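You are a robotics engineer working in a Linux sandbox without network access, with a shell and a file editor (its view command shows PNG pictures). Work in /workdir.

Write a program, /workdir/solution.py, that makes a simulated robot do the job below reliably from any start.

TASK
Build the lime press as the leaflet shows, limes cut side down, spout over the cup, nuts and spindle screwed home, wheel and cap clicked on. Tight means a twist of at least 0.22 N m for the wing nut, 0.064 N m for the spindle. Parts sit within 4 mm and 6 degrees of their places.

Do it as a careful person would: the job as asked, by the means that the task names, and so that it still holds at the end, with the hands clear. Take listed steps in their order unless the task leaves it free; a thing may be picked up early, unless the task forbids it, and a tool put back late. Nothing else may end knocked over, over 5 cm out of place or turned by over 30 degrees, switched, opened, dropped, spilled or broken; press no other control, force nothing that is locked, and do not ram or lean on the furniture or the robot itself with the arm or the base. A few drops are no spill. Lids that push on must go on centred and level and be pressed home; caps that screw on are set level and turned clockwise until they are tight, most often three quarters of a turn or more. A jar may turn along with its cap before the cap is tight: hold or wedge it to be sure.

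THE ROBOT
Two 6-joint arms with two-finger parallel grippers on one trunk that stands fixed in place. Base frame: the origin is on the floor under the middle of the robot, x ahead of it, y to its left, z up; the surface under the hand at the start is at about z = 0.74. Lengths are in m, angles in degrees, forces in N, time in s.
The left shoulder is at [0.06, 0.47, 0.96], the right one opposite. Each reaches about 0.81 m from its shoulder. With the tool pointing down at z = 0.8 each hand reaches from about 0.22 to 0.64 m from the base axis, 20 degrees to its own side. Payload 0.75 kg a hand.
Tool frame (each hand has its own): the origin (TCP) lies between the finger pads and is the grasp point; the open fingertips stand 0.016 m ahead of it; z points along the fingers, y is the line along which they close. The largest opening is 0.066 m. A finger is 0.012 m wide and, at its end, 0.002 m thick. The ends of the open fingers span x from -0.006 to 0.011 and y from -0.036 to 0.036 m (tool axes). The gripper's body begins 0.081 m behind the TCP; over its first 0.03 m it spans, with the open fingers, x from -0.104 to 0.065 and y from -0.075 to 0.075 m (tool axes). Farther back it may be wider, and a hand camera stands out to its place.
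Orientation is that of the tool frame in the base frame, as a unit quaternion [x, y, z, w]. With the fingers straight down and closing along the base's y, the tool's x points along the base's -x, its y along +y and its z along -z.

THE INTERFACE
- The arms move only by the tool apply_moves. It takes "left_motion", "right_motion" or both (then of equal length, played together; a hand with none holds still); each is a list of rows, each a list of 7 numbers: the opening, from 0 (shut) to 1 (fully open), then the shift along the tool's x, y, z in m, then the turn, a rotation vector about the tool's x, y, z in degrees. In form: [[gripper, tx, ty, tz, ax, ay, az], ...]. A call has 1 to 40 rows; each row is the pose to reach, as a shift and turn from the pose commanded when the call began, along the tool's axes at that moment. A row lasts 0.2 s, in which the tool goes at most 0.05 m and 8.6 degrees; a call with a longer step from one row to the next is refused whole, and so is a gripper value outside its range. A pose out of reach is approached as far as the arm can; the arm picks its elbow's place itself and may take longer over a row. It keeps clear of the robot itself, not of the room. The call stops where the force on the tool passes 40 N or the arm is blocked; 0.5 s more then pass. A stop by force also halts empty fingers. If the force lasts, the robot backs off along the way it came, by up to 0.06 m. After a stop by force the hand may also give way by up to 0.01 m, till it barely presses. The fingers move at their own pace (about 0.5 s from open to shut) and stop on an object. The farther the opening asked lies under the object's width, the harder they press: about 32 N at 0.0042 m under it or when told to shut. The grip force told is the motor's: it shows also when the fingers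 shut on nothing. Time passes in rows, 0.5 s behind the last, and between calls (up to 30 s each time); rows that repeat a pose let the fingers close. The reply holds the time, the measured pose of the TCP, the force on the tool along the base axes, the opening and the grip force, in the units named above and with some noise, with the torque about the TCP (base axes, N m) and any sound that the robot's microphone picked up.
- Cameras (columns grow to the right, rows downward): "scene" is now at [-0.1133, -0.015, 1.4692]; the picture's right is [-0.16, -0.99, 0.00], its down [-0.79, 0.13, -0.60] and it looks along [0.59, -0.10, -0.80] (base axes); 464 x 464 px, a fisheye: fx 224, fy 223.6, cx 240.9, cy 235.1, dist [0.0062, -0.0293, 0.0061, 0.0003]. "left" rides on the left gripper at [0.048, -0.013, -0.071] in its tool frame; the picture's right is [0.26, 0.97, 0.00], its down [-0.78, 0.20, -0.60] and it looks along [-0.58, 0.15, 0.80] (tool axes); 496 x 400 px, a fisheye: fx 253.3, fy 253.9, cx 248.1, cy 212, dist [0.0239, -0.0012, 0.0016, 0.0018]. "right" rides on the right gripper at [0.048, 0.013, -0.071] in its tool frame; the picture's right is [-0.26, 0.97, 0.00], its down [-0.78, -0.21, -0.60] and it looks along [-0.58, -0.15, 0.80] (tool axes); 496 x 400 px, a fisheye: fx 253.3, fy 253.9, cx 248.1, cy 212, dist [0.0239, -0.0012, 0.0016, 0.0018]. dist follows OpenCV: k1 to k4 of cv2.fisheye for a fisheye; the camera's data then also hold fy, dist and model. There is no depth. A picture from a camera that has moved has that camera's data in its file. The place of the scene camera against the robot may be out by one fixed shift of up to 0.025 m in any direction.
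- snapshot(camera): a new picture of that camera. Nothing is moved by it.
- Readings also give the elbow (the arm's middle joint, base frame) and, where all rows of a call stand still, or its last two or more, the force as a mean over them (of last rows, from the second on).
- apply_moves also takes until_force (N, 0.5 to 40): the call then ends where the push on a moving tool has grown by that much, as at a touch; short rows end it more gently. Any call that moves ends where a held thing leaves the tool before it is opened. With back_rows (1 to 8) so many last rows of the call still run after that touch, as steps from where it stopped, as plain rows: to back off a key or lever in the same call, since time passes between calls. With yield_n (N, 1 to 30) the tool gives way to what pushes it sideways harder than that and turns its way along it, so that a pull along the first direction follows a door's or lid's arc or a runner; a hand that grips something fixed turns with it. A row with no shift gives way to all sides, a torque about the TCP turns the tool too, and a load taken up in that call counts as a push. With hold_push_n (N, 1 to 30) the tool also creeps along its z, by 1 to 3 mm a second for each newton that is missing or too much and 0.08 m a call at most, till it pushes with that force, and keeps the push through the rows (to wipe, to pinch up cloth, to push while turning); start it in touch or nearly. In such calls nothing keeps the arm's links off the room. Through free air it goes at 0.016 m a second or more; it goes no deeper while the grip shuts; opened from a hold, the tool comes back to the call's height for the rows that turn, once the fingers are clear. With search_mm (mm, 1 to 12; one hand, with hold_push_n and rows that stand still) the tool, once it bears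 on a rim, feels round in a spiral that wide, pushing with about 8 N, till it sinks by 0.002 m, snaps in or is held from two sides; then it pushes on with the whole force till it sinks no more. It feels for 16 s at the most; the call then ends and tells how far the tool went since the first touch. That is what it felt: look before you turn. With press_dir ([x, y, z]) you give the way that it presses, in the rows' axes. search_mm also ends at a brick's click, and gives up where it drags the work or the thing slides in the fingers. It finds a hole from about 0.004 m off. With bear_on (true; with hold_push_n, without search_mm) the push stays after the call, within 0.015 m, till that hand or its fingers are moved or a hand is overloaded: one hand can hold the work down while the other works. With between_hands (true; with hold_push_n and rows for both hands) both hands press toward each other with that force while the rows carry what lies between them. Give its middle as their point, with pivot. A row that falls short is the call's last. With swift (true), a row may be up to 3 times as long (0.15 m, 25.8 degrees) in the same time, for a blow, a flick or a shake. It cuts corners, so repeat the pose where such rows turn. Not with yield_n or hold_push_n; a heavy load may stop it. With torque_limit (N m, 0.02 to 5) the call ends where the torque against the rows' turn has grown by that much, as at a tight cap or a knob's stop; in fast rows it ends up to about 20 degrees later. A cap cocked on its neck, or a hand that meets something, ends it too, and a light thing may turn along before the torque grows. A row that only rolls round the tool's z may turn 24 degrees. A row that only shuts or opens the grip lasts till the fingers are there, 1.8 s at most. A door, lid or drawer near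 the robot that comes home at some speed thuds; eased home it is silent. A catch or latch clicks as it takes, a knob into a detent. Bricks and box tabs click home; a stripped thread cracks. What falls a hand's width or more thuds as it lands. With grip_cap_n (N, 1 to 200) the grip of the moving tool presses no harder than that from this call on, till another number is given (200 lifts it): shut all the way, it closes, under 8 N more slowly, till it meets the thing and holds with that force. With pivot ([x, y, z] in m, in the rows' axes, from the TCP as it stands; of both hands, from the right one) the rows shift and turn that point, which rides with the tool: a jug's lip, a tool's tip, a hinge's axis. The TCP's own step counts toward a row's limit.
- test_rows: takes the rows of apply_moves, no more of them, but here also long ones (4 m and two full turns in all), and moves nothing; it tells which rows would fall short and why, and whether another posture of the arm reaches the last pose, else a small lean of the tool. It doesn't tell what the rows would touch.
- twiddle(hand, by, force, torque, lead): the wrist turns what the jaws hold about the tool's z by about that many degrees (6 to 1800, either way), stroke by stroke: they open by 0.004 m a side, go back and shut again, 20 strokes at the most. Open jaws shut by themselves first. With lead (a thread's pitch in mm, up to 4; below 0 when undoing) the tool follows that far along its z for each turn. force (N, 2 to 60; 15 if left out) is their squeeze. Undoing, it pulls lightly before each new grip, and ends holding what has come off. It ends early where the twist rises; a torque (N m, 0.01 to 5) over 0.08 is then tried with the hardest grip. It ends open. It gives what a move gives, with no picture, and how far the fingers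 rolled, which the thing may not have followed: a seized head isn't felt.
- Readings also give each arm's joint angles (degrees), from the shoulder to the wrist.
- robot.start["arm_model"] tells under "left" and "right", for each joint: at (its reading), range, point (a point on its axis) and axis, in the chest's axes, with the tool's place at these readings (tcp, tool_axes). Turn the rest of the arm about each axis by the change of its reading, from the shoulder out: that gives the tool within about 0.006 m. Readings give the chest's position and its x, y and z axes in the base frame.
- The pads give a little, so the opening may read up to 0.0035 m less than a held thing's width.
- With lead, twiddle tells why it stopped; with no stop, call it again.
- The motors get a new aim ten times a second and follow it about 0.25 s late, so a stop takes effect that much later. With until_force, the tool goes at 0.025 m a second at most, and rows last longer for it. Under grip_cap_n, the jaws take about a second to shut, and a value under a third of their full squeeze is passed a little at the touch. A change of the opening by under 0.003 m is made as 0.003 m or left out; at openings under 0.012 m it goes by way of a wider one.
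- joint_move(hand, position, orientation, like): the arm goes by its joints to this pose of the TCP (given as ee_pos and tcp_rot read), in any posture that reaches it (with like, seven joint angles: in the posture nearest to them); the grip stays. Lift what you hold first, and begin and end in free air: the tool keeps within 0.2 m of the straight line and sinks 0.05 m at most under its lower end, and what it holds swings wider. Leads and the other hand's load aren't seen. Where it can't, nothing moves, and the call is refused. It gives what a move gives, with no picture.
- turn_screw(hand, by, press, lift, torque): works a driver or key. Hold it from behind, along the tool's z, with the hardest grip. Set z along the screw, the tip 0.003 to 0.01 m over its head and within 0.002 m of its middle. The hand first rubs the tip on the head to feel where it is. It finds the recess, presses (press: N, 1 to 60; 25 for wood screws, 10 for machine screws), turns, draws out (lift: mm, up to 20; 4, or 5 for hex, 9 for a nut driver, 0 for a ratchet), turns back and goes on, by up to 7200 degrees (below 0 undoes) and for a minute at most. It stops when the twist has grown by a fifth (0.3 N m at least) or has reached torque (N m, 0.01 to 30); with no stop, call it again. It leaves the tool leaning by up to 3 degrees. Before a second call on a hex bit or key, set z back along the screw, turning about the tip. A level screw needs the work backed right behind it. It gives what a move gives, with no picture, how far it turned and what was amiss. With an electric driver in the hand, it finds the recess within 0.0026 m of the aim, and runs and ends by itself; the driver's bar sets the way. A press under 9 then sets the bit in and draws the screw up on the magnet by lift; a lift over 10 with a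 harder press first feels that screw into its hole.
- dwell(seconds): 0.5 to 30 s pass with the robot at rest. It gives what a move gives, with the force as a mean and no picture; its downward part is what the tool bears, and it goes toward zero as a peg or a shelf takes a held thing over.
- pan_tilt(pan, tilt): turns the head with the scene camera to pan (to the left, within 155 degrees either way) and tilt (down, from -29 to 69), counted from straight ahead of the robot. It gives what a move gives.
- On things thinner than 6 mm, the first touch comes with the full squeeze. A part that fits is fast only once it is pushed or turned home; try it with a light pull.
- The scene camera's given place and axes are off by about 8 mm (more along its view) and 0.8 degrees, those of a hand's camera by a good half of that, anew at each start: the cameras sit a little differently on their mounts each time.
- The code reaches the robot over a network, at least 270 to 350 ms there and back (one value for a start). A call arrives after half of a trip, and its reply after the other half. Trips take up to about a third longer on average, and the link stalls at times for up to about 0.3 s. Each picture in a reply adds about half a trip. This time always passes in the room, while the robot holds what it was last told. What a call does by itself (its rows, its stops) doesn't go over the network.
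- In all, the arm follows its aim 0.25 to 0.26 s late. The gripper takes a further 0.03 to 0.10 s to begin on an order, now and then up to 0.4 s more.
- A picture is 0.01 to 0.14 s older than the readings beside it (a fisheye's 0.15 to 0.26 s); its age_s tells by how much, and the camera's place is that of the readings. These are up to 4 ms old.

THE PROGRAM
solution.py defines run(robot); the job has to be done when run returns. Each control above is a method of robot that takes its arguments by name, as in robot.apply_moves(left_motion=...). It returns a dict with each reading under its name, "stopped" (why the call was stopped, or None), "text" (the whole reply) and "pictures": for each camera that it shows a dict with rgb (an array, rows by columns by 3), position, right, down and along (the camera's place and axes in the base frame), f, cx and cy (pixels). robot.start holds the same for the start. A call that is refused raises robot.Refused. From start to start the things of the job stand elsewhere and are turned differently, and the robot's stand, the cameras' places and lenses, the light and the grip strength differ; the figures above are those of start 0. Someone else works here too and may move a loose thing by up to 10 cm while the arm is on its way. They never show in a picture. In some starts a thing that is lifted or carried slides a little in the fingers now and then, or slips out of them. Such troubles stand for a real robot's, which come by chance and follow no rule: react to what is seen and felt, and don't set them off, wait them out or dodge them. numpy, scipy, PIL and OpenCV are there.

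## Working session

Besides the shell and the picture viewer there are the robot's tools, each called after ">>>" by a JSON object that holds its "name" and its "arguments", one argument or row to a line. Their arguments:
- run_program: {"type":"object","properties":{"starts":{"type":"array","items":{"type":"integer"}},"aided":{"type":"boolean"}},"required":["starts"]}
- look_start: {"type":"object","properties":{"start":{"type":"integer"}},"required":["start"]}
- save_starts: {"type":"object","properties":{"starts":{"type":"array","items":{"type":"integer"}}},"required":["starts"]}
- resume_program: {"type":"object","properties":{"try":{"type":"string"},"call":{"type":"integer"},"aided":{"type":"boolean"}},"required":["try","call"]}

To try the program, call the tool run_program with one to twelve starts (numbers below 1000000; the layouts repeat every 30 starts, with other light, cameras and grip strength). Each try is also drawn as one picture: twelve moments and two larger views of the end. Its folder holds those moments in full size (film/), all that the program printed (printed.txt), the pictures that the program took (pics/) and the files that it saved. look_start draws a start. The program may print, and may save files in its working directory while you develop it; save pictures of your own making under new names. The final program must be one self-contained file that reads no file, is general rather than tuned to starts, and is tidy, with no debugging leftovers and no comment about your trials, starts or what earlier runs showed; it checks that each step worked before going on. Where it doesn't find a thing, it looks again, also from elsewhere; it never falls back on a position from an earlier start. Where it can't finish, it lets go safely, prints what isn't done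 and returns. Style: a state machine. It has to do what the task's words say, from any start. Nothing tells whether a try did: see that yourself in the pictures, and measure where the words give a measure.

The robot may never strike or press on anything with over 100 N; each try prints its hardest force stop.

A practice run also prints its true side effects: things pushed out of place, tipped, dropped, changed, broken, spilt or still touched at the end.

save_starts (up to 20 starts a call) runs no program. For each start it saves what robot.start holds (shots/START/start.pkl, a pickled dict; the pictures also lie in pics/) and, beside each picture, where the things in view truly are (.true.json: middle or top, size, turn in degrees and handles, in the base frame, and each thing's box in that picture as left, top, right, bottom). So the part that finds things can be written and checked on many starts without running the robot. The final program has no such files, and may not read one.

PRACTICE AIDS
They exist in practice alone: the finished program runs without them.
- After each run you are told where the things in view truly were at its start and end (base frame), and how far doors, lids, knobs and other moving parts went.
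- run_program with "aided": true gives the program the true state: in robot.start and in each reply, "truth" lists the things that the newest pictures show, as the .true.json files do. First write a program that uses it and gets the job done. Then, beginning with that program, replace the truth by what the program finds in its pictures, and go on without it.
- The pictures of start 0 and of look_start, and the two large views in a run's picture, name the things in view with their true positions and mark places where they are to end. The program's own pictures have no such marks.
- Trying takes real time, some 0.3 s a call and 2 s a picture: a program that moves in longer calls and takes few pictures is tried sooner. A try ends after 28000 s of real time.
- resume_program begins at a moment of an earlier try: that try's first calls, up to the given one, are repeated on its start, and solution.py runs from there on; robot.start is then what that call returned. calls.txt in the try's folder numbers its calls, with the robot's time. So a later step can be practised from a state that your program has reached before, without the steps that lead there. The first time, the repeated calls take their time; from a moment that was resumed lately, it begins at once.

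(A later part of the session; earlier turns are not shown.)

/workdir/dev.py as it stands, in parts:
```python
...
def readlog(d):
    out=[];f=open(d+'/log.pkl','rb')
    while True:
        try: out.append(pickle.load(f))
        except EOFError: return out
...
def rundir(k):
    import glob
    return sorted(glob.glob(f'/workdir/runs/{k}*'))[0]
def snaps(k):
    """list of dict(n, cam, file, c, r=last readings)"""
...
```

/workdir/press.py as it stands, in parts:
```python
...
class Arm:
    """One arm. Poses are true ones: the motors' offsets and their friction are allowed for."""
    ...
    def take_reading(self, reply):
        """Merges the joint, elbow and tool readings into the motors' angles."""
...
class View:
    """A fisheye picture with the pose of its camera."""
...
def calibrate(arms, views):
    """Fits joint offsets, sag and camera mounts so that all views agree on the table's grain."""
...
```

```bash
cd /workdir && cat src/20_view.py src/30_calib.py exp/survey.py build.py dev.py mont.py
```

```text
# ---------------------------------------------------------------- pictures

def given_camera(picture):
    axes = np.column_stack([picture["right"], picture["down"], picture["along"]])
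    return pose(picture["position"], Rotation.from_matrix(axes).as_matrix())


class View:
    """A fisheye picture with the pose of its camera."""

    def __init__(self, picture, arm=None):
        self.rgb = np.asarray(picture["rgb"], np.uint8)
        self.focal = np.array([picture["f"], picture["fy"]])
        self.centre = np.array([picture["cx"], picture["cy"]])
        self.dist = np.array(picture["dist"])
        self.arm, self.frame = arm, given_camera(picture)
        if arm:
            self.motor, self.opening = arm.motor.copy(), arm.opening
            self.locate()

    def locate(self):
        self.tool = self.arm.tool_at(self.arm.true_angles(self.motor))
        self.frame = self.tool @ self.arm.mount

    @property
    def eye(self):
        return self.frame[:3, 3]

    def stretch(self, angle):
        square, k = angle * angle, self.dist
        return 1 + square * (k[0] + square * (k[1] + square * (k[2] + square * k[3])))

    def pixels(self, points, frame=None):
        frame = self.frame if frame is None else frame
        local = (points - frame[:3, 3]) @ frame[:3, :3]
        across = np.hypot(local[..., 0], local[..., 1]) + 1e-12
        angle = np.minimum(np.arctan2(across, local[..., 2]), 1.5)
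        return self.centre + self.focal * local[..., :2] * (angle * self.stretch(angle) / across)[..., None]

    def local_rays(self, pixels):
        flat = (pixels - self.centre) / self.focal
        bent = angle = length(flat)
        for _ in range(5):
            angle = bent / self.stretch(angle)
        return np.concatenate([unit(flat) * np.sin(angle)[..., None], np.cos(angle)[..., None]], -1)

    def on_level(self, pixels, height):
        rays = self.local_rays(np.asarray(pixels, float)) @ self.frame[:3, :3].T
        return self.eye + rays * (height - self.eye[2]) / np.minimum(rays[..., 2:], -1e-3)

    def sample(self, image, pixels):
        """Bilinear values of an image at pixels of shape (rows, columns, 2)."""
        return cv2.remap(image, pixels.astype(np.float32), None, cv2.INTER_LINEAR)

    def clear_mask(self):
        """Where neither the lens's rim nor a finger is."""
        rows, columns = self.rgb.shape[:2]
        mask = np.zeros((rows, columns), np.uint8)
        cv2.circle(mask, tuple(np.round(self.centre).astype(int).tolist()), int(self.focal[0] * 1.06), 1, -1)
        mask[:2] = mask[-2:] = mask[:, :2] = mask[:, -2:] = 0
        if self.arm:
            cover = np.zeros_like(mask)
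            for side, piece in itertools.product((1, -1), FINGER_PIECES):
                corners = on_finger(piece, side, self.opening)
                dense = np.concatenate([np.linspace(a, b, 6) for a, b in itertools.combinations(corners, 2)])
                cv2.fillConvexPoly(cover, cv2.convexHull(self.pixels(dense, self.arm.mount).astype(np.int32)), 1)
            mask[cv2.dilate(cover, np.ones((5, 5), np.uint8)) > 0] = 0
        return mask


# Finger outlines in mm and tool axes, y counted from the fingertip's inner face.
FINGER_EDGES = [[(-1.27, -0.05, 16), (-25.21, 6.66, -50)],
                [(9.0, 0, 16), (-1.27, -0.05, 16)],
                [(8.38, 2.25, 16), (16.67, 19.92, -25)]]
FINGER_PIECES = [[(-1.3, 0, 16), (9, 0, 16), (8.4, 2.3, 16), (-1.3, 2.3, 16), (-29, 7.7, -60), (-29, 24, -60),
                  (21, 5.5, -40), (19.5, 26, -40)],
                 [(21, 5.5, -40), (19.5, 26, -40), (33, 7, -52), (33, 26, -52), (33, 7.5, -66), (33, 26, -66),
                  (-29, 7.7, -60), (-29, 26, -60), (0, 9, -90), (0, 26, -90)]]


def on_finger(points_mm, side, opening):
    return (np.array(points_mm) * MM + [0, opening / 2, 0]) * [1, side, 1]


# ---------------------------------------------------------------- calibration

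def fit_mount(arm, views):
    """Finds the camera's pose in the tool frame from the outline of the open fingers."""
    grey = np.percentile([view.rgb.mean(2) for view in views], 60, axis=0).astype(np.float32)
    grey, view = cv2.GaussianBlur(grey, (0, 0), 1.0), views[0]
    points, along, inner = [], [], []
    for side, (ends, count) in itertools.product((1, -1), zip(FINGER_EDGES, (16, 4, 16))):
        start, end = on_finger(ends, side, view.opening)
        points += list(np.linspace(start, end, count + 2)[1:-1])
        along += [unit(end - start)] * count
        inner += [on_finger((3, 2, 2), side, view.opening)] * count
    points, along, inner = np.array(points), np.array(along), np.array(inner)
    step, sigma = np.zeros(6), np.repeat([5 * MM, 0.4 * DEG], 3)
    for reach in (36, 24, 12, 6, 3, 3):
        mount = arm.mount @ twist(step)
        pixels = view.pixels(points, mount)
        normal = unit(view.pixels(points + 0.1 * MM * along, mount) - pixels)[:, ::-1] * [-1, 1]
        normal *= np.sign(((pixels - view.pixels(inner, mount)) * normal).sum(1))[:, None]
        offsets = np.arange(-reach, reach + 0.1, 0.2)
        scan = pixels[:, None] + normal[:, None] * offsets[:, None]
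        rise = (view.sample(grey, scan + normal[:, None]) - view.sample(grey, scan - normal[:, None]))
        found = scan[np.arange(len(scan)), rise.argmax(1)]

        def misses(x):
            return ((view.pixels(points, arm.mount @ twist(x)) - found) * normal).sum(1) / 0.15

        step, _ = robust_fit(misses, step, sigma, reach * 1.5)
    if np.median(np.abs(misses(step))) > 4:
        raise Failed(f"the {arm.side} camera doesn't show the fingers")
    arm.mount = arm.mount @ twist(step)


def grain_features(view):
    """Features of the wood's grain, found in the picture as laid onto the table."""
    cell = 1.0 * MM
    xs = np.arange(max(0.15, view.eye[0] - 0.3), min(0.9, view.eye[0] + 0.36), cell)
    ys = np.arange(view.eye[1] - 0.34, view.eye[1] + 0.34, cell)
    grid = np.stack(np.broadcast_arrays(xs[:, None], ys, TABLE), -1)
    pixels = view.pixels(grid)
    tone = np.log(view.rgb[..., 1:].astype(np.float32).mean(2) + 8)
    flat = view.sample(tone, pixels)
    usable = view.sample(cv2.erode(view.clear_mask(), np.ones((15, 15), np.uint8)), pixels)
    usable[unit(view.eye - grid)[..., 2] < 0.5] = 0
    flat = cv2.GaussianBlur(flat, (0, 0), 1.1) - cv2.GaussianBlur(flat, (0, 0), 8)
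    flat = np.clip(128 + 1500 * flat, 0, 255).astype(np.uint8)
    sift = cv2.SIFT_create(contrastThreshold=0.02, edgeThreshold=20)
    spots = sorted({(k.pt, k.size): k.response for k in sift.detect(flat, usable)}.items(), key=lambda s: -s[1])
    if len(spots) < 20:
        return None
    spots, codes = sift.compute(flat, [cv2.KeyPoint(*place, size, 0) for (place, size), _ in spots[:1500]])
    places = np.array([[xs[0] + k.pt[1] * cell, ys[0] + k.pt[0] * cell, TABLE] for k in spots])
    return places, view.local_rays(view.pixels(places)), codes


def grain_matches(views):
    """Rays from pairs of views that meet on the table: two index arrays and two ray arrays."""
    features = [grain_features(view) for view in views]
    matcher, found = cv2.BFMatcher(), []
    for (i, a), (j, b) in itertools.combinations(enumerate(features), 2):
        if a is None or b is None or length(views[i].eye[:2] - views[j].eye[:2]) > 0.45:
            continue
        pairs = np.array([(m.queryIdx, m.trainIdx) for m, n in matcher.knnMatch(a[2], b[2], 2)
                          if m.distance < 0.8 * n.distance], int).reshape(-1, 2)
        pairs = pairs[length(a[0][pairs[:, 0]] - b[0][pairs[:, 1]]) < 0.11]
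        if len(pairs) < 12:
            continue
        _, agree = cv2.findHomography(a[0][pairs[:, 0], :2] / MM, b[0][pairs[:, 1], :2] / MM, cv2.RANSAC, 1.3)
        pairs = pairs[agree[:, 0] > 0]
        if len(pairs) >= 12:
            found += [(i, j, a[1][m], b[1][n]) for m, n in pairs[::len(pairs) // 60 + 1]]
    if len(found) < 100:
        raise Failed("too little of the table's grain is seen")
    return [np.array(column) for column in zip(*found)]


def calibrate(arms, views):
    """Fits joint offsets, sag and camera mounts so that all views agree on the table's grain."""
    for arm in arms:
        fit_mount(arm, [view for view in views if view.arm is arm])
    for view in views:
        view.locate()
    first, second, first_rays, second_rays = grain_matches(views)
    mounts = [arm.mount for arm in arms]
    motors = np.array([view.motor for view in views])
    owners = [np.array([view.arm is arm for view in views]) for arm in arms]
    arm_sigma = np.concatenate([np.array([1.5, 2, 2, 3, 3, 3]) * DEG, np.array([1e-3, 0.1, 0.2, 0.4, 0.4, 1e-3]) * DEG,
                                np.repeat([0.25 * MM, 0.1 * DEG], 3)])
    view_sigma = np.repeat([0.3 * MM, 0.05 * DEG], 3)
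    sigma = np.concatenate([arm_sigma, arm_sigma, np.tile(view_sigma, len(views))])

    def cameras(x):
        frames = np.zeros((len(views), 4, 4))
        for arm, mount, owned, part in zip(arms, mounts, owners, x[:36].reshape(2, 18)):
            arm.offset, arm.sag, arm.mount = part[:6], part[6:12], mount @ twist(part[12:])
            frames[owned] = arm.tool_at(arm.true_angles(motors[owned])) @ arm.mount
        own = x[36:].reshape(-1, 6)
        return frames @ pose(own[:, :3], Rotation.from_rotvec(own[:, 3:]).as_matrix())

    def misses(x):
        frames, spots, blur = cameras(x), [], []
        for index, local in ((first, first_rays), (second, second_rays)):
            rays = np.einsum("nij,nj->ni", frames[index, :3, :3], local)
            distance = (TABLE - frames[index, 2, 3]) / rays[:, 2]
            spots.append(frames[index, :2, 3] + rays[:, :2] * distance[:, None])
            blur.append(distance / np.sqrt(np.abs(rays[:, 2])) * 0.002)
        return ((spots[0] - spots[1]) / np.hypot(*blur)[:, None]).ravel()

    x = np.zeros(len(sigma))
    for scale in (100, 20, 5, 2, 1, 1):
        x, spread = robust_fit(misses, x, sigma, scale, rounds=2)
    miss = np.median(np.abs(misses(x)))
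    if miss > 1.5:
        raise Failed("the pictures of the table don't agree")
    for view, frame in zip(views, cameras(x)):
        view.locate()
        view.frame = frame
    return x, spread, miss, first, second
from dev import Log
import time,pickle
SURVEY=[(0.30,0.40,0.96,0,0,0),(0.45,0.43,0.87,35,0,-20),(0.54,0.40,0.96,0,12,0),(0.42,0.36,0.90,-95,0,0),(0.47,0.24,1.0,-15,8,0),(0.36,0.27,0.99,-30,-15,20),(0.30,0.12,1.0,-20,0,0),(0.36,0.04,1.02,-50,25,0)]
def run(robot):
    robot=Log(robot);np.set_printoptions(precision=2,suppress=True,linewidth=170)
    arms=[Arm(robot,'left'),Arm(robot,'right')];views=[]
    for arm in arms: arm.jump(arm.solve(pose((0.3,0.4*arm.sign,1.03),pointing_down())))
    for arm in arms:
        s=arm.sign
        for x,y,z,yaw,lean,roll in SURVEY:
            goal=pose((x,y*s,z),pointing_down(yaw*s*DEG,lean*DEG,roll*s*DEG))
            if z>0.98 and arm.tool[2,3]<0.98: arm.go(shifted(arm.tool,Z*0.08),rest=0)
            st=arm.go(goal,0.03,rest=3);views.append(arm.look())
            print(robot.n,arm.side,st,(arm.tool-goal)[:3,3]*1000,arm.q/DEG)
        arm.go(pose((0.3,0.4*s,1.03),pointing_down()),0.03)
import glob,sys
src=''.join(open(f).read() for f in sorted(glob.glob('/workdir/src/*.py')))
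open('/workdir/press.py','w').write(src)
if len(sys.argv)>1:
    if sys.argv[1]=='final': open('/workdir/solution.py','w').write(src)
    else: open('/workdir/solution.py','w').write(src+'\n\nimport sys; sys.path.insert(0,"/workdir")\n'+open(sys.argv[1]).read())
"""exploration helpers"""
import numpy as np, pickle, time
from scipy.spatial.transform import Rotation as Rot
np.set_printoptions(precision=4,suppress=True,linewidth=170)
SH={'left':np.array([0.06,0.47,0.96]),'right':np.array([0.06,-0.47,0.96])}
LO=np.radians([-175,-104,2,-175,-105,-175]);HI=np.radians([175,70,178,175,126,175])
def rz(a): c,s=np.cos(a),np.sin(a);return np.array([[c,-s,0],[s,c,0],[0,0,1.]])
def ry(a): c,s=np.cos(a),np.sin(a);return np.array([[c,0,s],[0,1.,0],[-s,0,c]])
def rx(a): c,s=np.cos(a),np.sin(a);return np.array([[1.,0,0],[0,c,-s],[0,s,c]])
def sgn(h): return np.array([-1,1,1,-1,1,-1.]) if h=='left' else np.ones(6)
def chain(h,q):
    R=rz(q[0]);p=SH[h].copy();P=[p];A=[np.array([0,0,1.])]
    P.append(p);A.append(R[:,1]);R=R@ry(q[1])
    p=p+R@[0.05955,0,0.3];P.append(p);A.append(R[:,1]);R=R@ry(q[2])
    p=p+R@[0,0,0.3];P.append(p);A.append(R[:,2]);R=R@rz(q[3])
    P.append(p);A.append(R[:,1]);R=R@ry(q[4])
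    P.append(p);A.append(R[:,2]);R=R@rz(q[5])
    return np.array(P),np.array(A),p+R@[0,0,0.1997],R
def fk(h,q): return chain(h,q)[2:]
def ik(h,p,R,near=None):
    w=p-R[:,2]*0.1997-SH[h];q0=np.arctan2(w[1],w[0]);r=np.hypot(w[0],w[1]);L=np.hypot(0.05955,0.3);b=np.arctan2(0.05955,0.3)
    c=(r*r+w[2]**2-L*L-0.09)/(2*L*0.3)
    if abs(c)>1: return None
    e=np.arccos(c);q1=np.arctan2(r,w[2])-np.arctan2(0.3*np.sin(e),L+0.3*np.cos(e))-b;q2=e+b
    M=(rz(q0)@ry(q1+q2)).T@R
    out=[]
    for s in (1,-1):
        q4=s*np.arccos(np.clip(M[2,2],-1,1));q3=np.arctan2(s*M[1,2],s*M[0,2]);q5=np.arctan2(s*M[2,1],-s*M[2,0])
        q=np.array([q0,q1,q2,q3,q4,q5])
        if (q>=LO).all() and (q<=HI).all(): out.append(q)
    if not out: return None
    ref=np.zeros(6) if near is None else near
    return min(out,key=lambda q:np.abs(q-ref)[3:].sum()+(0 if near is not None else 3*abs(q[3])))
def qread(h,r): return np.radians(np.delete(r[h+'_joint angles'],2))*sgn(h)
def pread(h,r): return np.array(r[h+'_ee_pos']),Rot.from_quat(r[h+'_tcp_rot']).as_matrix()
DOWN=np.diag([-1.,1,-1])
def Rd(yaw=0,pitch=0,roll=0): return rz(np.radians(yaw))@ry(-np.radians(pitch))@rx(np.radians(roll))@DOWN
def rv(R): return Rot.from_matrix(R).as_rotvec(degrees=True)
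class Log:
    def __init__(s,robot): s.r=robot;s.start=robot.start;s.Refused=robot.Refused;s.f=open('log.pkl','wb');s.n=0;s.put('start',{},robot.start)
    def put(s,name,kw,r):
        r=dict(r);r['pictures']={c:{k:v for k,v in p.items() if k!='rgb'} for c,p in r.get('pictures',{}).items()}
        pickle.dump((s.n,name,kw,r),s.f);s.f.flush()
    def __getattr__(s,name):
        def f(**kw):
            s.n+=1
            r=getattr(s.r,name)(**kw);s.put(name,kw,r);return r
        return f
def readlog(d):
    out=[];f=open(d+'/log.pkl','rb')
    while True:
        try: out.append(pickle.load(f))
        except EOFError: return out
class Arm:
    def __init__(s,robot,h):
        s.robot=robot;s.h=h;s.r=robot.start;s.p,s.R=pread(h,s.r);s.g=1.0
    def jm(s,p,R,like=None):
        kw={}
        q=ik(s.h,np.array(p),R)
        if q is not None: kw['like']=[float(x) for x in np.insert(np.degrees(q*sgn(s.h)),2,0)]
        s.r=s.robot.joint_move(hand=s.h,position=[float(x) for x in p],orientation=[float(x) for x in Rot.from_matrix(R).as_quat()],**kw)
        s.p,s.R=np.array(p,float),R;return s.r
    def rows(s,poses,**kw):
        rows=[[float(x) for x in (s.g,*(s.R.T@(p-s.p)),*rv(s.R.T@R))] for p,R in poses]
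        s.r=s.robot.apply_moves(**{s.h+'_motion':rows},**kw);s.p,s.R=poses[-1]
        if s.r['stopped']: print('STOP',s.r['stopped'])
        return s.r
    def go(s,p=None,R=None,g=None,step=0.035,hold=1,**kw):
        p=s.p if p is None else np.array(p,float);R=s.R if R is None else R
        if g is not None: s.g=g
        w=Rot.from_matrix(s.R.T@R).as_rotvec();n=int(max(1,np.ceil(np.linalg.norm(p-s.p)/step),np.ceil(np.degrees(np.linalg.norm(w))/8)))
        return s.rows([(s.p+(p-s.p)*t,s.R@Rot.from_rotvec(w*t).as_matrix()) for t in [(i+1)/n for i in range(n)]+[1]*hold],**kw)
    def snap(s): return s.robot.snapshot(camera=s.h)['pictures'][s.h]
    def err(s):
        p,R=pread(s.h,s.r);return (p-s.p)*1000,rv(R@s.R.T)
CAMP={'left':np.array([0.048,-0.013,-0.071]),'right':np.array([0.048,0.013,-0.071])}
def look(h,tgt,dist,R,ray=None):
    ray=np.array([-0.35,0.1*(1 if h=='left' else -1),0.93]) if ray is None else np.array(ray);ray=ray/np.linalg.norm(ray)
    return np.array(tgt)-R@(ray*dist+CAMP[h])
def hit(c,uv,z):
    uv=np.atleast_2d(uv).astype(float);x=(uv[:,0]-c['cx'])/c['f'];y=(uv[:,1]-c['cy'])/c['fy'];d=np.hypot(x,y)+1e-12;th=d.copy();k=c['dist']
    for _ in range(6): t2=th*th;th=d/(1+t2*(k[0]+t2*(k[1]+t2*(k[2]+t2*k[3]))))
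    v=np.stack([np.sin(th)*x/d,np.sin(th)*y/d,np.cos(th)],-1)@np.array([c['right'],c['down'],c['along']])
    if z is None: return v
    return np.array(c['position'])+v*((z-c['position'][2])/v[:,2:3])
def rundir(k):
    import glob
    return sorted(glob.glob(f'/workdir/runs/{k}*'))[0]
def snaps(k):
    """list of dict(n, cam, file, c, r=last readings)"""
    import glob
    d=rundir(k);fs=sorted([f for f in glob.glob(d+'/pics/*.png') if not f.split('/')[-1].startswith('000_')],key=lambda f:int(f.split('/')[-1].split('_')[0]))
    out=[];last=None;i=0
    for n,name,kw,r in readlog(d):
        if 'clock' in r: last=r
        if name=='snapshot':
            cam=kw['camera'];assert cam in fs[i]
            out.append(dict(n=n,cam=cam,file=fs[i],c=r['pictures'][cam],r=last));i+=1
    return out
import sys,glob,cv2,numpy as np
from dev import snaps
def mont(items,out,cols=3,s=1.25,box=None):
    ims=[]
    for lab,f in items:
        im=cv2.imread(f) if isinstance(f,str) else f
        if isinstance(f,str) and 'scene' not in f and '/pics/' in f: im=im[::-1,::-1]
        if box: im=im[box[1]:box[3],box[0]:box[2]]
        im=cv2.resize(im,None,fx=s,fy=s,interpolation=cv2.INTER_CUBIC)
        cv2.putText(im,str(lab),(5,20),0,0.6,(0,0,255),2);ims.append(im)
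    H=max(i.shape[0] for i in ims);W=max(i.shape[1] for i in ims)
    ims=[np.pad(i,((0,H-i.shape[0]),(0,W-i.shape[1]),(0,0))) for i in ims]
    cols=min(cols,len(ims))
    while len(ims)%cols: ims.append(ims[0]*0)
    cv2.imwrite(out,np.vstack([np.hstack(ims[i:i+cols]) for i in range(0,len(ims),cols)]))
if __name__=='__main__':
    # run ids cols scale [box]
    a=sys.argv;S=snaps(a[1]);it=[]
    for n in a[2].split(','):
        lo,hi=(int(n.split('-')[0]),int(n.split('-')[-1]))
        it+=[(s['n'],s['file']) for s in S if lo<=s['n']<=hi]
    mont(it,'tmp/a.png',int(a[3]),float(a[4]),box=tuple(map(int,a[5].split(','))) if len(a)>5 else None)
```

```bash
cd /workdir && python3 build.py exp/survey.py
```

```text
(no output)
```

>>> {"name": "run_program", "arguments": {
  "starts": [14,0]
}}

```text
start 14: the program ran to its end; ended at 79 s after 38 calls; force stops 0; side effects: none; picture: runs/007_start14/film.png
truly, at the start (base frame, m): screw press base middle [0.511, 0.058, 0.837], turned -88.0 degrees; juice cup middle [0.332, 0.024, 0.76], turned 89.0 degrees; pip strainer middle [0.325, 0.187, 0.751], turned 67.0 degrees; juice pan middle [0.521, 0.268, 0.754], turned -89.0 degrees; slotted press ring middle [0.564, 0.464, 0.765], turned -118.0 degrees; brass sieve middle [0.371, 0.488, 0.752], turned 157.0 degrees; lime half middle [0.368, -0.138, 0.753], turned 69.0 degrees; lime half middle [0.295, -0.054, 0.753], turned -71.0 degrees; lime half middle [0.285, -0.308, 0.753], turned -12.0 degrees; press plate middle [0.34, 0.31, 0.759], turned -92.0 degrees; crossbar middle [0.46, -0.225, 0.75], turned -90.0 degrees; brass sleeve middle [0.403, -0.493, 0.765], turned -115.0 degrees; washer middle [0.557, -0.276, 0.757], turned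 -92.0 degrees; brass sleeve middle [0.732, -0.267, 0.765], turned 156.0 degrees; washer middle [0.556, -0.316, 0.757], turned -92.0 degrees; wing nut middle [0.3, -0.21, 0.747], turned -59.0 degrees
truly, at the end (base frame, m): screw press base middle [0.511, 0.058, 0.837], turned -88.0 degrees; juice cup middle [0.332, 0.024, 0.76], turned 89.0 degrees; pip strainer middle [0.325, 0.187, 0.751], turned 67.0 degrees; juice pan middle [0.521, 0.268, 0.754], turned -89.0 degrees; slotted press ring middle [0.564, 0.464, 0.765], turned -118.0 degrees; brass sieve middle [0.371, 0.488, 0.752], turned 157.0 degrees; lime half middle [0.368, -0.138, 0.753], turned 69.0 degrees; lime half middle [0.295, -0.054, 0.753], turned -71.0 degrees; lime half middle [0.285, -0.308, 0.753], turned -12.0 degrees; press plate middle [0.34, 0.31, 0.759], turned -92.0 degrees; crossbar middle [0.46, -0.225, 0.75], turned -90.0 degrees; brass sleeve middle [0.403, -0.493, 0.765], turned -115.0 degrees; washer middle [0.557, -0.276, 0.757], turned -92.0 degrees; brass sleeve middle [0.732, -0.267, 0.765], turned 156.0 degrees; washer middle [0.556, -0.316, 0.757], turned -92.0 degrees; wing nut middle [0.3, -0.21, 0.747], turned -59.0 degrees
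4 left None [ 0.19 -0.4  -0.82] [-16.32 -16.93 127.51  -0.01  69.5  -16.09]
6 left None [-1.45 -0.26  0.43] [  2.68  10.85 117.29 -24.84  44.   -15.54]
8 left None [-2.02  0.69 -0.8 ] [-9.11 18.58 85.02  2.33 65.1  -9.79]
10 left None [ 1.51 -0.28  0.26] [-16.96  10.48 108.25   0.02  60.8   77.93]
13 left None [-0.57 -0.93 -0.57] [-30.28  17.02  79.14   2.09  76.11 -15.69]
15 left None [ 1.07 -1.11 -0.39] [-42.49  13.21  89.68  16.09  95.49 -10.94]
17 left None [-1.77 -0.7   0.19] [-55.77  13.33  84.    -0.11  82.91 -35.53]
19 left None [-0.87 -0.28 -0.67] [-56.08  16.35  79.53   2.68  59.31  -6.84]
22 right None [-0.94 -0.64 -1.25] [ 16.21 -17.05 127.71  -0.01  69.58  16.31]
24 right None [-1.21 -1.03  0.53] [ -2.8   10.92 117.12  24.62  44.21  15.51]
26 right None [-1.93 -0.57 -1.09] [ 9.2  18.58 85.08 -2.47 64.98  9.84]
28 right None [2.28 1.42 1.36] [ 17.05  10.48 108.01   0.13  60.89 -78.29]
31 right None [ 1.21 -1.23 -1.48] [29.93 17.19 79.07 -1.99 76.06 15.34]
33 right None [0.29 0.51 1.78] [ 42.71  12.96  89.68 -16.43  95.79  10.9 ]
35 right None [-2.89  1.33 -1.  ] [55.82 13.27 84.31  0.4  82.51 35.92]
37 right None [-1.62  0.06  0.44] [56.21 16.12 79.7  -2.9  59.17  7.02]

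start 0: the program ran to its end; ended at 75 s after 38 calls; force stops 0; side effects: none; picture: runs/007_start0/film.png
truly, at the start (base frame, m): screw press base middle [0.397, 0.083, 0.837], turned -88.0 degrees; juice cup middle [0.22, -0.076, 0.76], turned 32.0 degrees; pip strainer middle [0.262, 0.252, 0.751], turned -103.0 degrees; juice pan middle [0.433, 0.302, 0.754], turned -85.0 degrees; slotted press ring middle [0.464, 0.468, 0.765], turned 86.0 degrees; brass sieve middle [0.311, 0.543, 0.752], turned -69.0 degrees; lime half middle [0.226, 0.108, 0.753], turned 24.0 degrees; lime half middle [0.223, -0.21, 0.761], turned 65.0 degrees; lime half middle [0.446, -0.39, 0.753], turned 23.0 degrees; press plate middle [0.237, 0.391, 0.759], turned -97.0 degrees; crossbar middle [0.365, -0.211, 0.75], turned -90.0 degrees; brass sleeve middle [0.54, 0.011, 0.765], turned 100.0 degrees; washer middle [0.447, -0.22, 0.757], turned -90.0 degrees; brass sleeve middle [0.316, -0.175, 0.765], turned 30.0 degrees; washer middle [0.447, -0.26, 0.757], turned -90.0 degrees; wing nut middle [0.369, -0.455, 0.748], turned -150.0 degrees
truly, at the end (base frame, m): screw press base middle [0.397, 0.083, 0.837], turned -88.0 degrees; juice cup middle [0.22, -0.076, 0.76], turned 32.0 degrees; pip strainer middle [0.262, 0.252, 0.751], turned -103.0 degrees; juice pan middle [0.433, 0.302, 0.754], turned -85.0 degrees; slotted press ring middle [0.464, 0.468, 0.765], turned 86.0 degrees; brass sieve middle [0.311, 0.543, 0.752], turned -69.0 degrees; lime half middle [0.226, 0.108, 0.753], turned 24.0 degrees; lime half middle [0.223, -0.21, 0.761], turned 65.0 degrees; lime half middle [0.446, -0.39, 0.753], turned 23.0 degrees; press plate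 middle [0.237, 0.391, 0.759], turned -97.0 degrees; crossbar middle [0.365, -0.211, 0.75], turned -90.0 degrees; brass sleeve middle [0.54, 0.011, 0.765], turned 100.0 degrees; washer middle [0.447, -0.22, 0.757], turned -90.0 degrees; brass sleeve middle [0.316, -0.175, 0.765], turned 30.0 degrees; washer middle [0.447, -0.26, 0.757], turned -90.0 degrees; wing nut middle [0.369, -0.455, 0.748], turned -150.0 degrees
4 left None [-1.76  0.05  0.07] [-16.33 -17.39 127.76  -0.07  69.65 -16.09]
6 left None [-3.37  1.35 -3.99] [  2.81  11.14 117.9  -24.93  43.25 -14.93]
8 left None [ 1.03  2.04 -0.38] [ -8.87  18.72  84.82   2.2   64.5  -10.13]
10 left None [ 2.85 -2.91  2.09] [-17.37  10.73 107.51   0.15  61.36  77.69]
13 left None [ 0.55 -0.45  0.55] [-30.25  17.32  78.49   2.27  76.66 -15.83]
15 left None [-0.75  2.59  0.89] [-42.33  12.59  90.39  16.22  95.53 -10.65]
17 left None [-1.47 -2.89 -1.4 ] [-55.9   13.7   83.8   -0.12  82.59 -35.6 ]
19 left None [-1.88  1.32  1.  ] [-56.1   15.92  79.88   2.77  59.29  -6.74]
22 right None [-1.1  -1.73  1.1 ] [ 15.76 -17.35 127.51   0.22  70.    15.8 ]
24 right None [ 1.2   0.67 -1.67] [ -2.31  11.26 117.16  24.41  43.05  15.69]
26 right None [-0.53 -1.01 -0.17] [ 9.08 18.74 84.7  -2.41 65.08 10.1 ]
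28 right None [ 0.98 -0.03  0.75] [ 16.9   10.59 108.01   0.05  61.32 -78.27]
31 right None [-0.97  1.66 -2.43] [30.3  17.25 79.16 -1.9  76.1  15.41]
33 right None [0.72 0.8  0.29] [ 42.58  13.07  89.79 -16.28  95.49  11.09]
35 right None [-2.44 -1.78 -0.14] [55.65 13.04 84.49  0.08 82.94 35.71]
37 right None [-0.53  3.2   1.62] [56.28 16.53 78.98 -2.88 59.17  7.03]
```

```bash
cd /workdir; ls runs
```

```text
003_start0
004_start0
005_start14
006_start14
007_start0
007_start14
```

```bash
cd /workdir && python3 mont.py 007_start14 1-40 4 0.9
```

```text
(no output)
```

View /workdir/tmp/a.png

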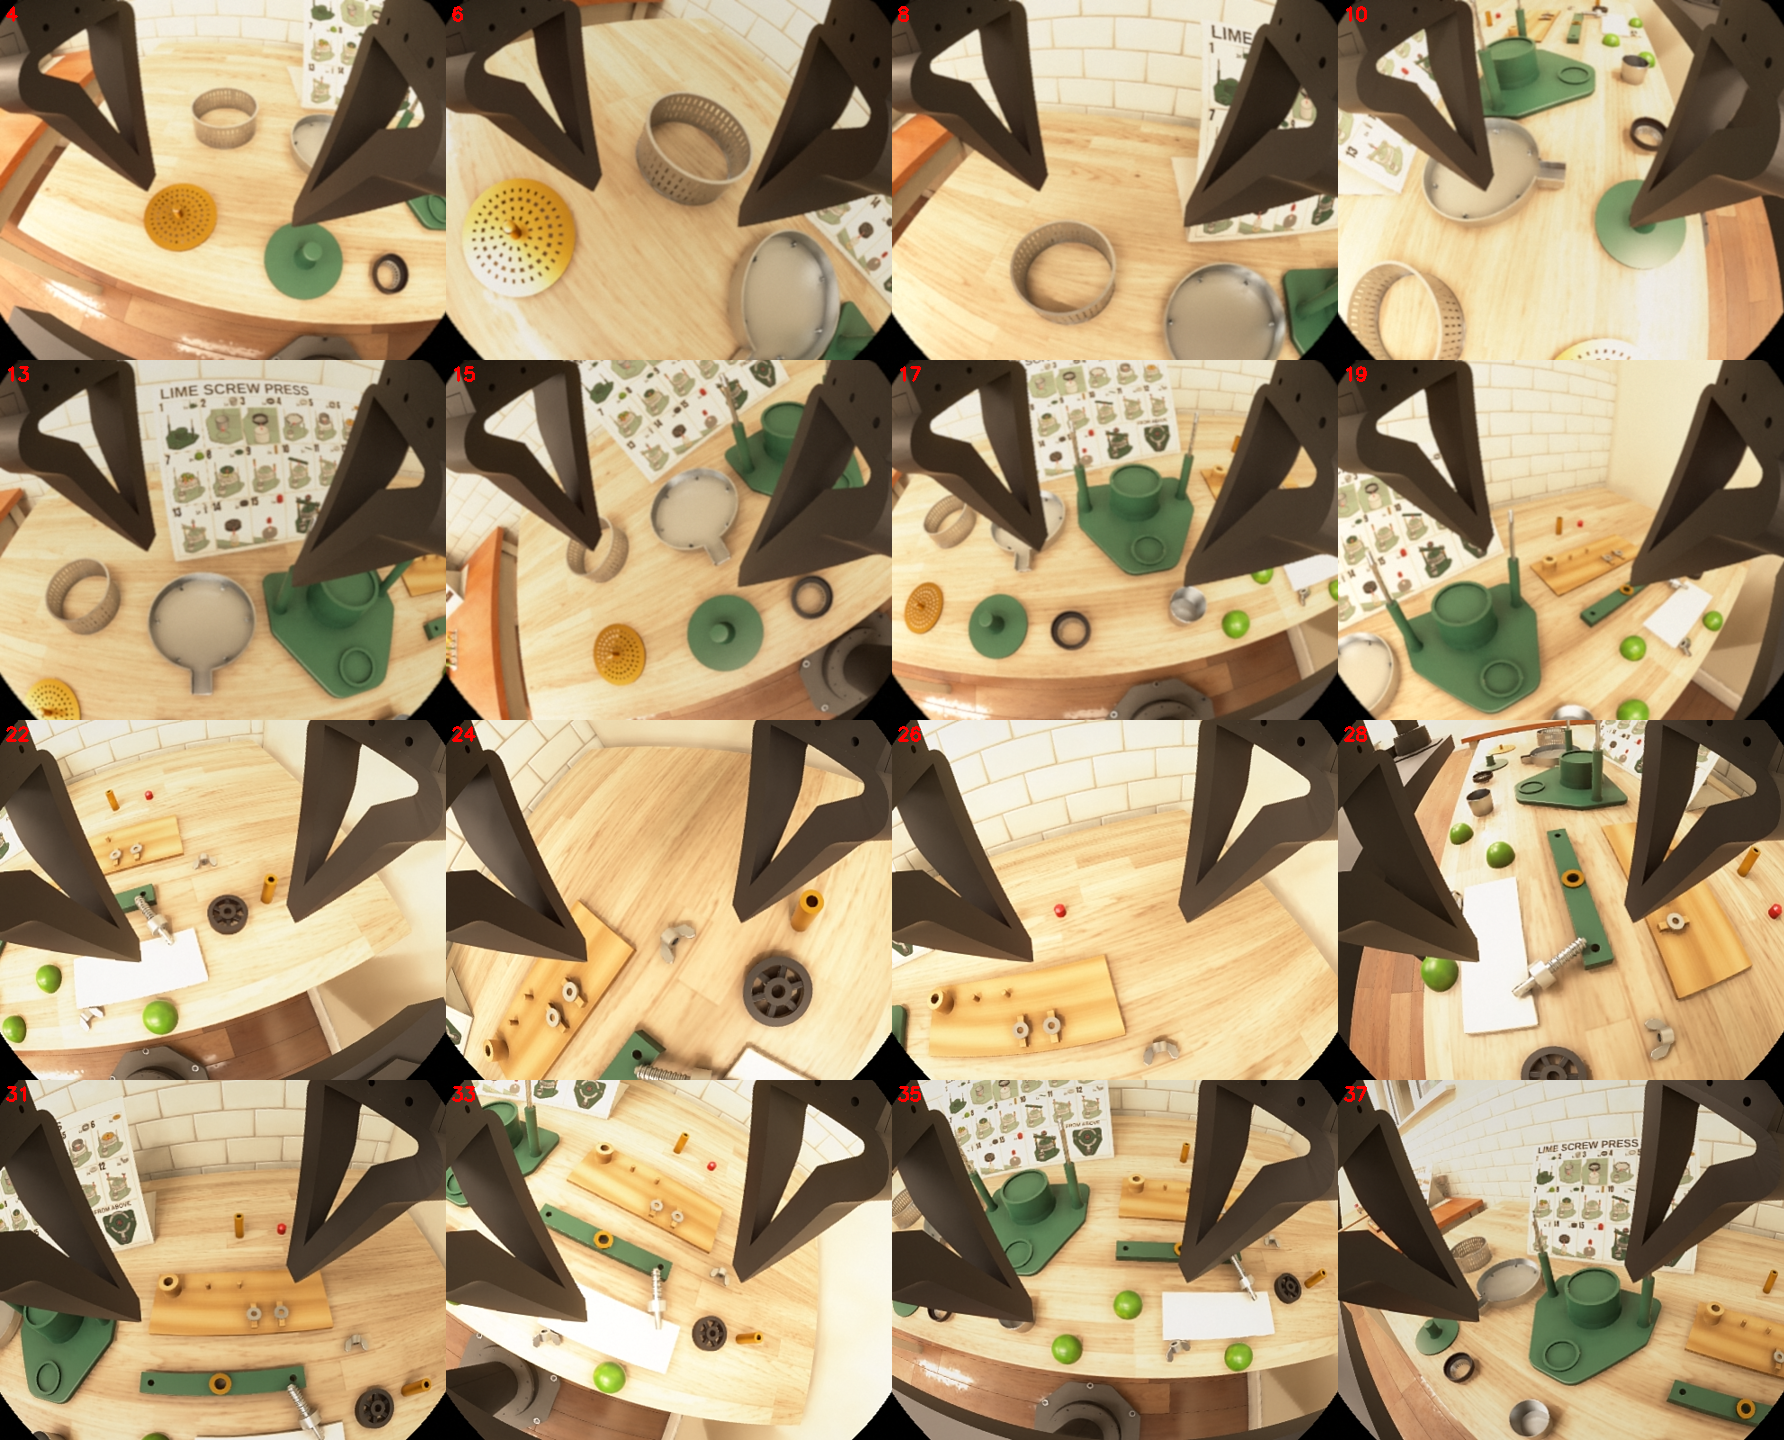

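```bash
cd /workdir && cat > off.py <<'EOF'
"""offline replay helpers"""
import sys,pickle,glob,json,cv2,numpy as np
sys.path.insert(0,'/workdir')
import press as P
from dev import readlog,rundir,snaps
np.set_printoptions(precision=3,suppress=True,linewidth=170)
class Fake:
    def __init__(s,run):
        s.dir=rundir(run);s.log=readlog(s.dir);s.start=s.log[0][3]
        for c,p in s.start['pictures'].items(): p['rgb']=cv2.imread(f'{s.dir}/pics/000_{c}.png')[...,::-1]
def load(run,arms=None,lo=0,hi=1e9):
    f=Fake(run)
    arms=arms or [P.Arm(f,'left'),P.Arm(f,'right')];views=[]
    for s in snaps(run):
        if not lo<=s['n']<=hi: continue
        pic=dict(s['c']);pic['rgb']=cv2.imread(s['file'])[...,::-1]
        if s['cam']=='scene': v=P.View(pic)
        else:
            a=arms[s['cam']=='right'];a.take_reading(s['r']);v=P.View(pic,a)
        v.n=s['n'];views.append(v)
    return arms,views
def truth(start):
    out=[]
    for t in json.load(open(f'/workdir/shots/{start%30}/pics/000_scene.true.json')) if 0 else []: pass
    return out
EOF
ls shots/14 shots/14/pics runs/007_start14 runs/007_start14/pics | head -70; head -c 900 shots/14/pics/000_scene.true.json
cat > tmp/t1.py <<'EOF'
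from off import *
import time
for run in sys.argv[1:]:
    arms,views=load(run)
    t=time.time()
    x,sp,miss,a,b=P.calibrate(arms,views)
    sd=np.sqrt(np.diag(sp))
    print(run,'time',time.time()-t,'miss',miss,len(a),np.bincount(np.r_[a,b]))
    for k,arm in enumerate(arms):
        print(' off',arm.offset/P.DEG,sd[18*k:18*k+6]/P.DEG,'\n sag',arm.sag/P.DEG,sd[18*k+6:18*k+12]/P.DEG,'mount',arm.mount[:3,3]*1000,x[18*k+12:18*k+18]*[1e3,1e3,1e3,57.3,57.3,57.3])
    print(' view rms',np.sqrt((x[36:].reshape(-1,6)**2).mean(0))*[1e3,1e3,1e3,57.3,57.3,57.3])
EOF
PYTHONPATH=. python3 tmp/t1.py 007_start14 007_start0
```

```text
runs/007_start14:
calls.txt
film
film.png
log.pkl
pics
printed.txt
solution.py

runs/007_start14/pics:
000_left.json
000_left.png
000_right.json
000_right.png
000_scene.json
000_scene.png
005_left.json
005_left.png
007_left.json
007_left.png
010_left.json
010_left.png
013_left.json
013_left.png
017_left.json
017_left.png
019_left.json
019_left.png
022_left.json
022_left.png
024_left.json
024_left.png
028_right.json
028_right.png
031_right.json
031_right.png
033_right.json
033_right.png
036_right.json
036_right.png
040_right.json
040_right.png
042_right.json
042_right.png
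045_right.json
045_right.png
047_right.json
047_right.png

shots/14:
pics
start.pkl

shots/14/pics:
000_left.json
000_left.png
000_left.true.json
000_right.json
000_right.png
000_right.true.json
000_scene.json
000_scene.png
000_scene.true.json
{"time_s": 0.0, "things": [{"name": "screw press base", "centre": [0.511, 0.058, 0.837], "size": [0.226, 0.216, 0.195], "yaw": -88.0, "tilt": 0, "foot_top_z": [0.74, 0.935], "box": [163, 171, 223, 238]}, {"name": "juice cup", "centre": [0.332, 0.024, 0.76], "size": [0.052, 0.051, 0.04], "yaw": 89.0, "tilt": 0, "foot_top_z": [0.74, 0.78], "box": [201, 239, 216, 255]}, {"name": "pip strainer", "centre": [0.325, 0.187, 0.751], "size": [0.056, 0.053, 0.023], "yaw": 67.0, "tilt": 0, "foot_top_z": [0.74, 0.763], "box": [159, 249, 175, 263]}, {"name": "juice pan", "centre": [0.521, 0.268, 0.754], "size": [0.152, 0.179, 0.028], "yaw": -89.0, "tilt": 0, "foot_top_z": [0.74, 0.768], "box": [134, 203, 167, 239]}, {"name": "slotted press ring", "centre": [0.564, 0.464, 0.765], "size": [0.119, 0.117, 0.05], "yaw": -118.0, "tilt": 0, "foot_top_z": [0.74, 0.79], "box": [99, 206, 125, 233]}, {"name": "bTraceback (most recent call last):
  File "/workdir/tmp/t1.py", line 1, in <module>
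    from off import *
  File "/workdir/off.py", line 2, in <module>
    import sys,pickle,glob,json,cv2,numpy as np
ModuleNotFoundError: No module named 'cv2'
```

```bash
cd /workdir && echo "PP=$PYTHONPATH"; PYTHONPATH=.:$PYTHONPATH python3 tmp/t1.py 007_start14 007_start0
```

```text
007_start14 time 16.766420125961304 miss 0.27606505557368266 2076 [223 216 145 275 292 259 281 162 278 263 256 291 378 295 321 217]
 off [-0.893 -0.459  0.428  1.982  0.256  1.11 ] [0.062 0.172 0.258 0.055 0.099 0.117] 
 sag [0.    0.046 0.008 0.064 0.084 0.   ] [0.001 0.021 0.077 0.244 0.181 0.001] mount [ 49.87  -14.91  -71.462] [ 0.102  0.084 -0.052 -0.038 -0.135 -0.118]
 off [-1.551 -0.028  0.453  3.736  2.498 -0.582] [0.061 0.167 0.248 0.047 0.093 0.113] 
 sag [ 0.    -0.024 -0.17   0.018  0.332  0.   ] [0.001 0.02  0.075 0.236 0.176 0.001] mount [ 43.789   8.576 -68.657] [-0.032 -0.015 -0.072  0.119  0.15   0.117]
 view rms [0.094 0.157 0.17  0.016 0.021 0.03 ]
007_start0 time 13.575859546661377 miss 0.33415351696806805 1787 [121 189 209 193 204 336 222 187 245 225 233 228 280 306 248 148]
 off [-0.844  0.089 -0.148  3.188 -0.601  0.827] [0.06  0.173 0.244 0.052 0.094 0.115] 
 sag [ 0.     0.003  0.051 -0.046 -0.124  0.   ] [0.001 0.021 0.071 0.228 0.173 0.001] mount [ 49.907 -12.365 -68.545] [ 0.111  0.06  -0.015 -0.075 -0.188 -0.157]
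 off [-0.732  0.646 -0.165  2.283  0.641 -0.734] [0.06  0.172 0.248 0.054 0.102 0.115] 
 sag [ 0.    -0.049 -0.28   0.067  0.223  0.   ] [0.001 0.019 0.073 0.234 0.176 0.001] mount [ 44.181  10.658 -71.488] [-0.014 -0.04  -0.001  0.126  0.105  0.08 ]
 view rms [0.126 0.208 0.169 0.019 0.025 0.038]
```

```bash
cd /workdir && python3 - <<'EOF'
from dev import snaps
for s in snaps('005'): print(s['n'],s['cam'][0],[round(x,2) for x in s['c']['position']],end=' | ')
EOF
python3 mont.py 005 1-200 7 0.55
```

```text
5 r [np.float64(0.31), np.float64(-0.29), np.float64(1.01)] | 8 r [np.float64(0.5), np.float64(-0.29), np.float64(1.01)] | 11 r [np.float64(0.46), np.float64(-0.47), np.float64(1.01)] | 14 r [np.float64(0.36), np.float64(-0.19), np.float64(1.01)] | 17 r [np.float64(0.57), np.float64(-0.26), np.float64(0.97)] | 21 r [np.float64(0.44), np.float64(-0.29), np.float64(1.07)] | 24 r [np.float64(0.55), np.float64(-0.35), np.float64(1.02)] | 27 r [np.float64(0.24), np.float64(-0.02), np.float64(0.85)] | 31 r [np.float64(0.37), np.float64(-0.13), np.float64(0.89)] | 35 r [np.float64(0.27), np.float64(-0.18), np.float64(0.85)] | 39 r [np.float64(0.3), np.float64(-0.2), np.float64(0.89)] | 43 r [np.float64(0.2), np.float64(-0.25), np.float64(0.85)] | 47 r [np.float64(0.41), np.float64(-0.32), np.float64(0.89)] | 51 r [np.float64(0.31), np.float64(-0.37), np.float64(0.86)] | 55 r [np.float64(0.39), np.float64(-0.42), np.float64(0.89)] | 59 r [np.float64(0.29), np.float64(-0.47), np.float64(0.85)] | 63 r [np.float64(0.4), np.float64(-0.48), np.float64(0.9)] | 67 r [np.float64(0.31), np.float64(-0.53), np.float64(0.86)] | 71 r [np.float64(0.49), np.float64(-0.41), np.float64(0.89)] | 75 r [np.float64(0.39), np.float64(-0.46), np.float64(0.85)] | 79 r [np.float64(0.46), np.float64(-0.21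), np.float64(0.89)] | 83 r [np.float64(0.37), np.float64(-0.27), np.float64(0.86)] | 87 r [np.float64(0.46), np.float64(-0.33), np.float64(0.85)] | 91 r [np.float64(0.52), np.float64(-0.27), np.float64(0.85)] | 95 r [np.float64(0.52), np.float64(-0.17), np.float64(0.85)] | 99 r [np.float64(0.61), np.float64(-0.34), np.float64(0.85)] | 103 r [np.float64(0.31), np.float64(-0.34), np.float64(1.12)] | 105 l [np.float64(0.3), np.float64(0.34), np.float64(1.07)] | 109 l [np.float64(0.45), np.float64(0.39), np.float64(1.02)] | 113 l [np.float64(0.4), np.float64(0.22), np.float64(1.08)] | 116 l [np.float64(0.28), np.float64(0.11), np.float64(0.94)] | 120 l [np.float64(0.41), np.float64(0.32), np.float64(0.94)] | 123 l [np.float64(0.32), np.float64(0.17), np.float64(0.9)] | 127 l [np.float64(0.22), np.float64(0.21), np.float64(0.85)] | 131 l [np.float64(0.34), np.float64(0.29), np.float64(0.94)] | 135 l [np.float64(0.21), np.float64(0.34), np.float64(0.88)] | 139 l [np.float64(0.37), np.float64(0.47), np.float64(0.93)] | 143 l [np.float64(0.24), np.float64(0.51), np.float64(0.88)] | 147 l [np.float64(0.56), np.float64(0.45), np.float64(0.92)] | 151 l [np.float64(0.44), np.float64(0.49), np.float64(0.89)] | 155 l [np.float64(0.53), np.float64(0.26), np.float64(0.91)] | 159 l [np.float64(0.41), np.float64(0.3), np.float64(0.87)] | 
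```

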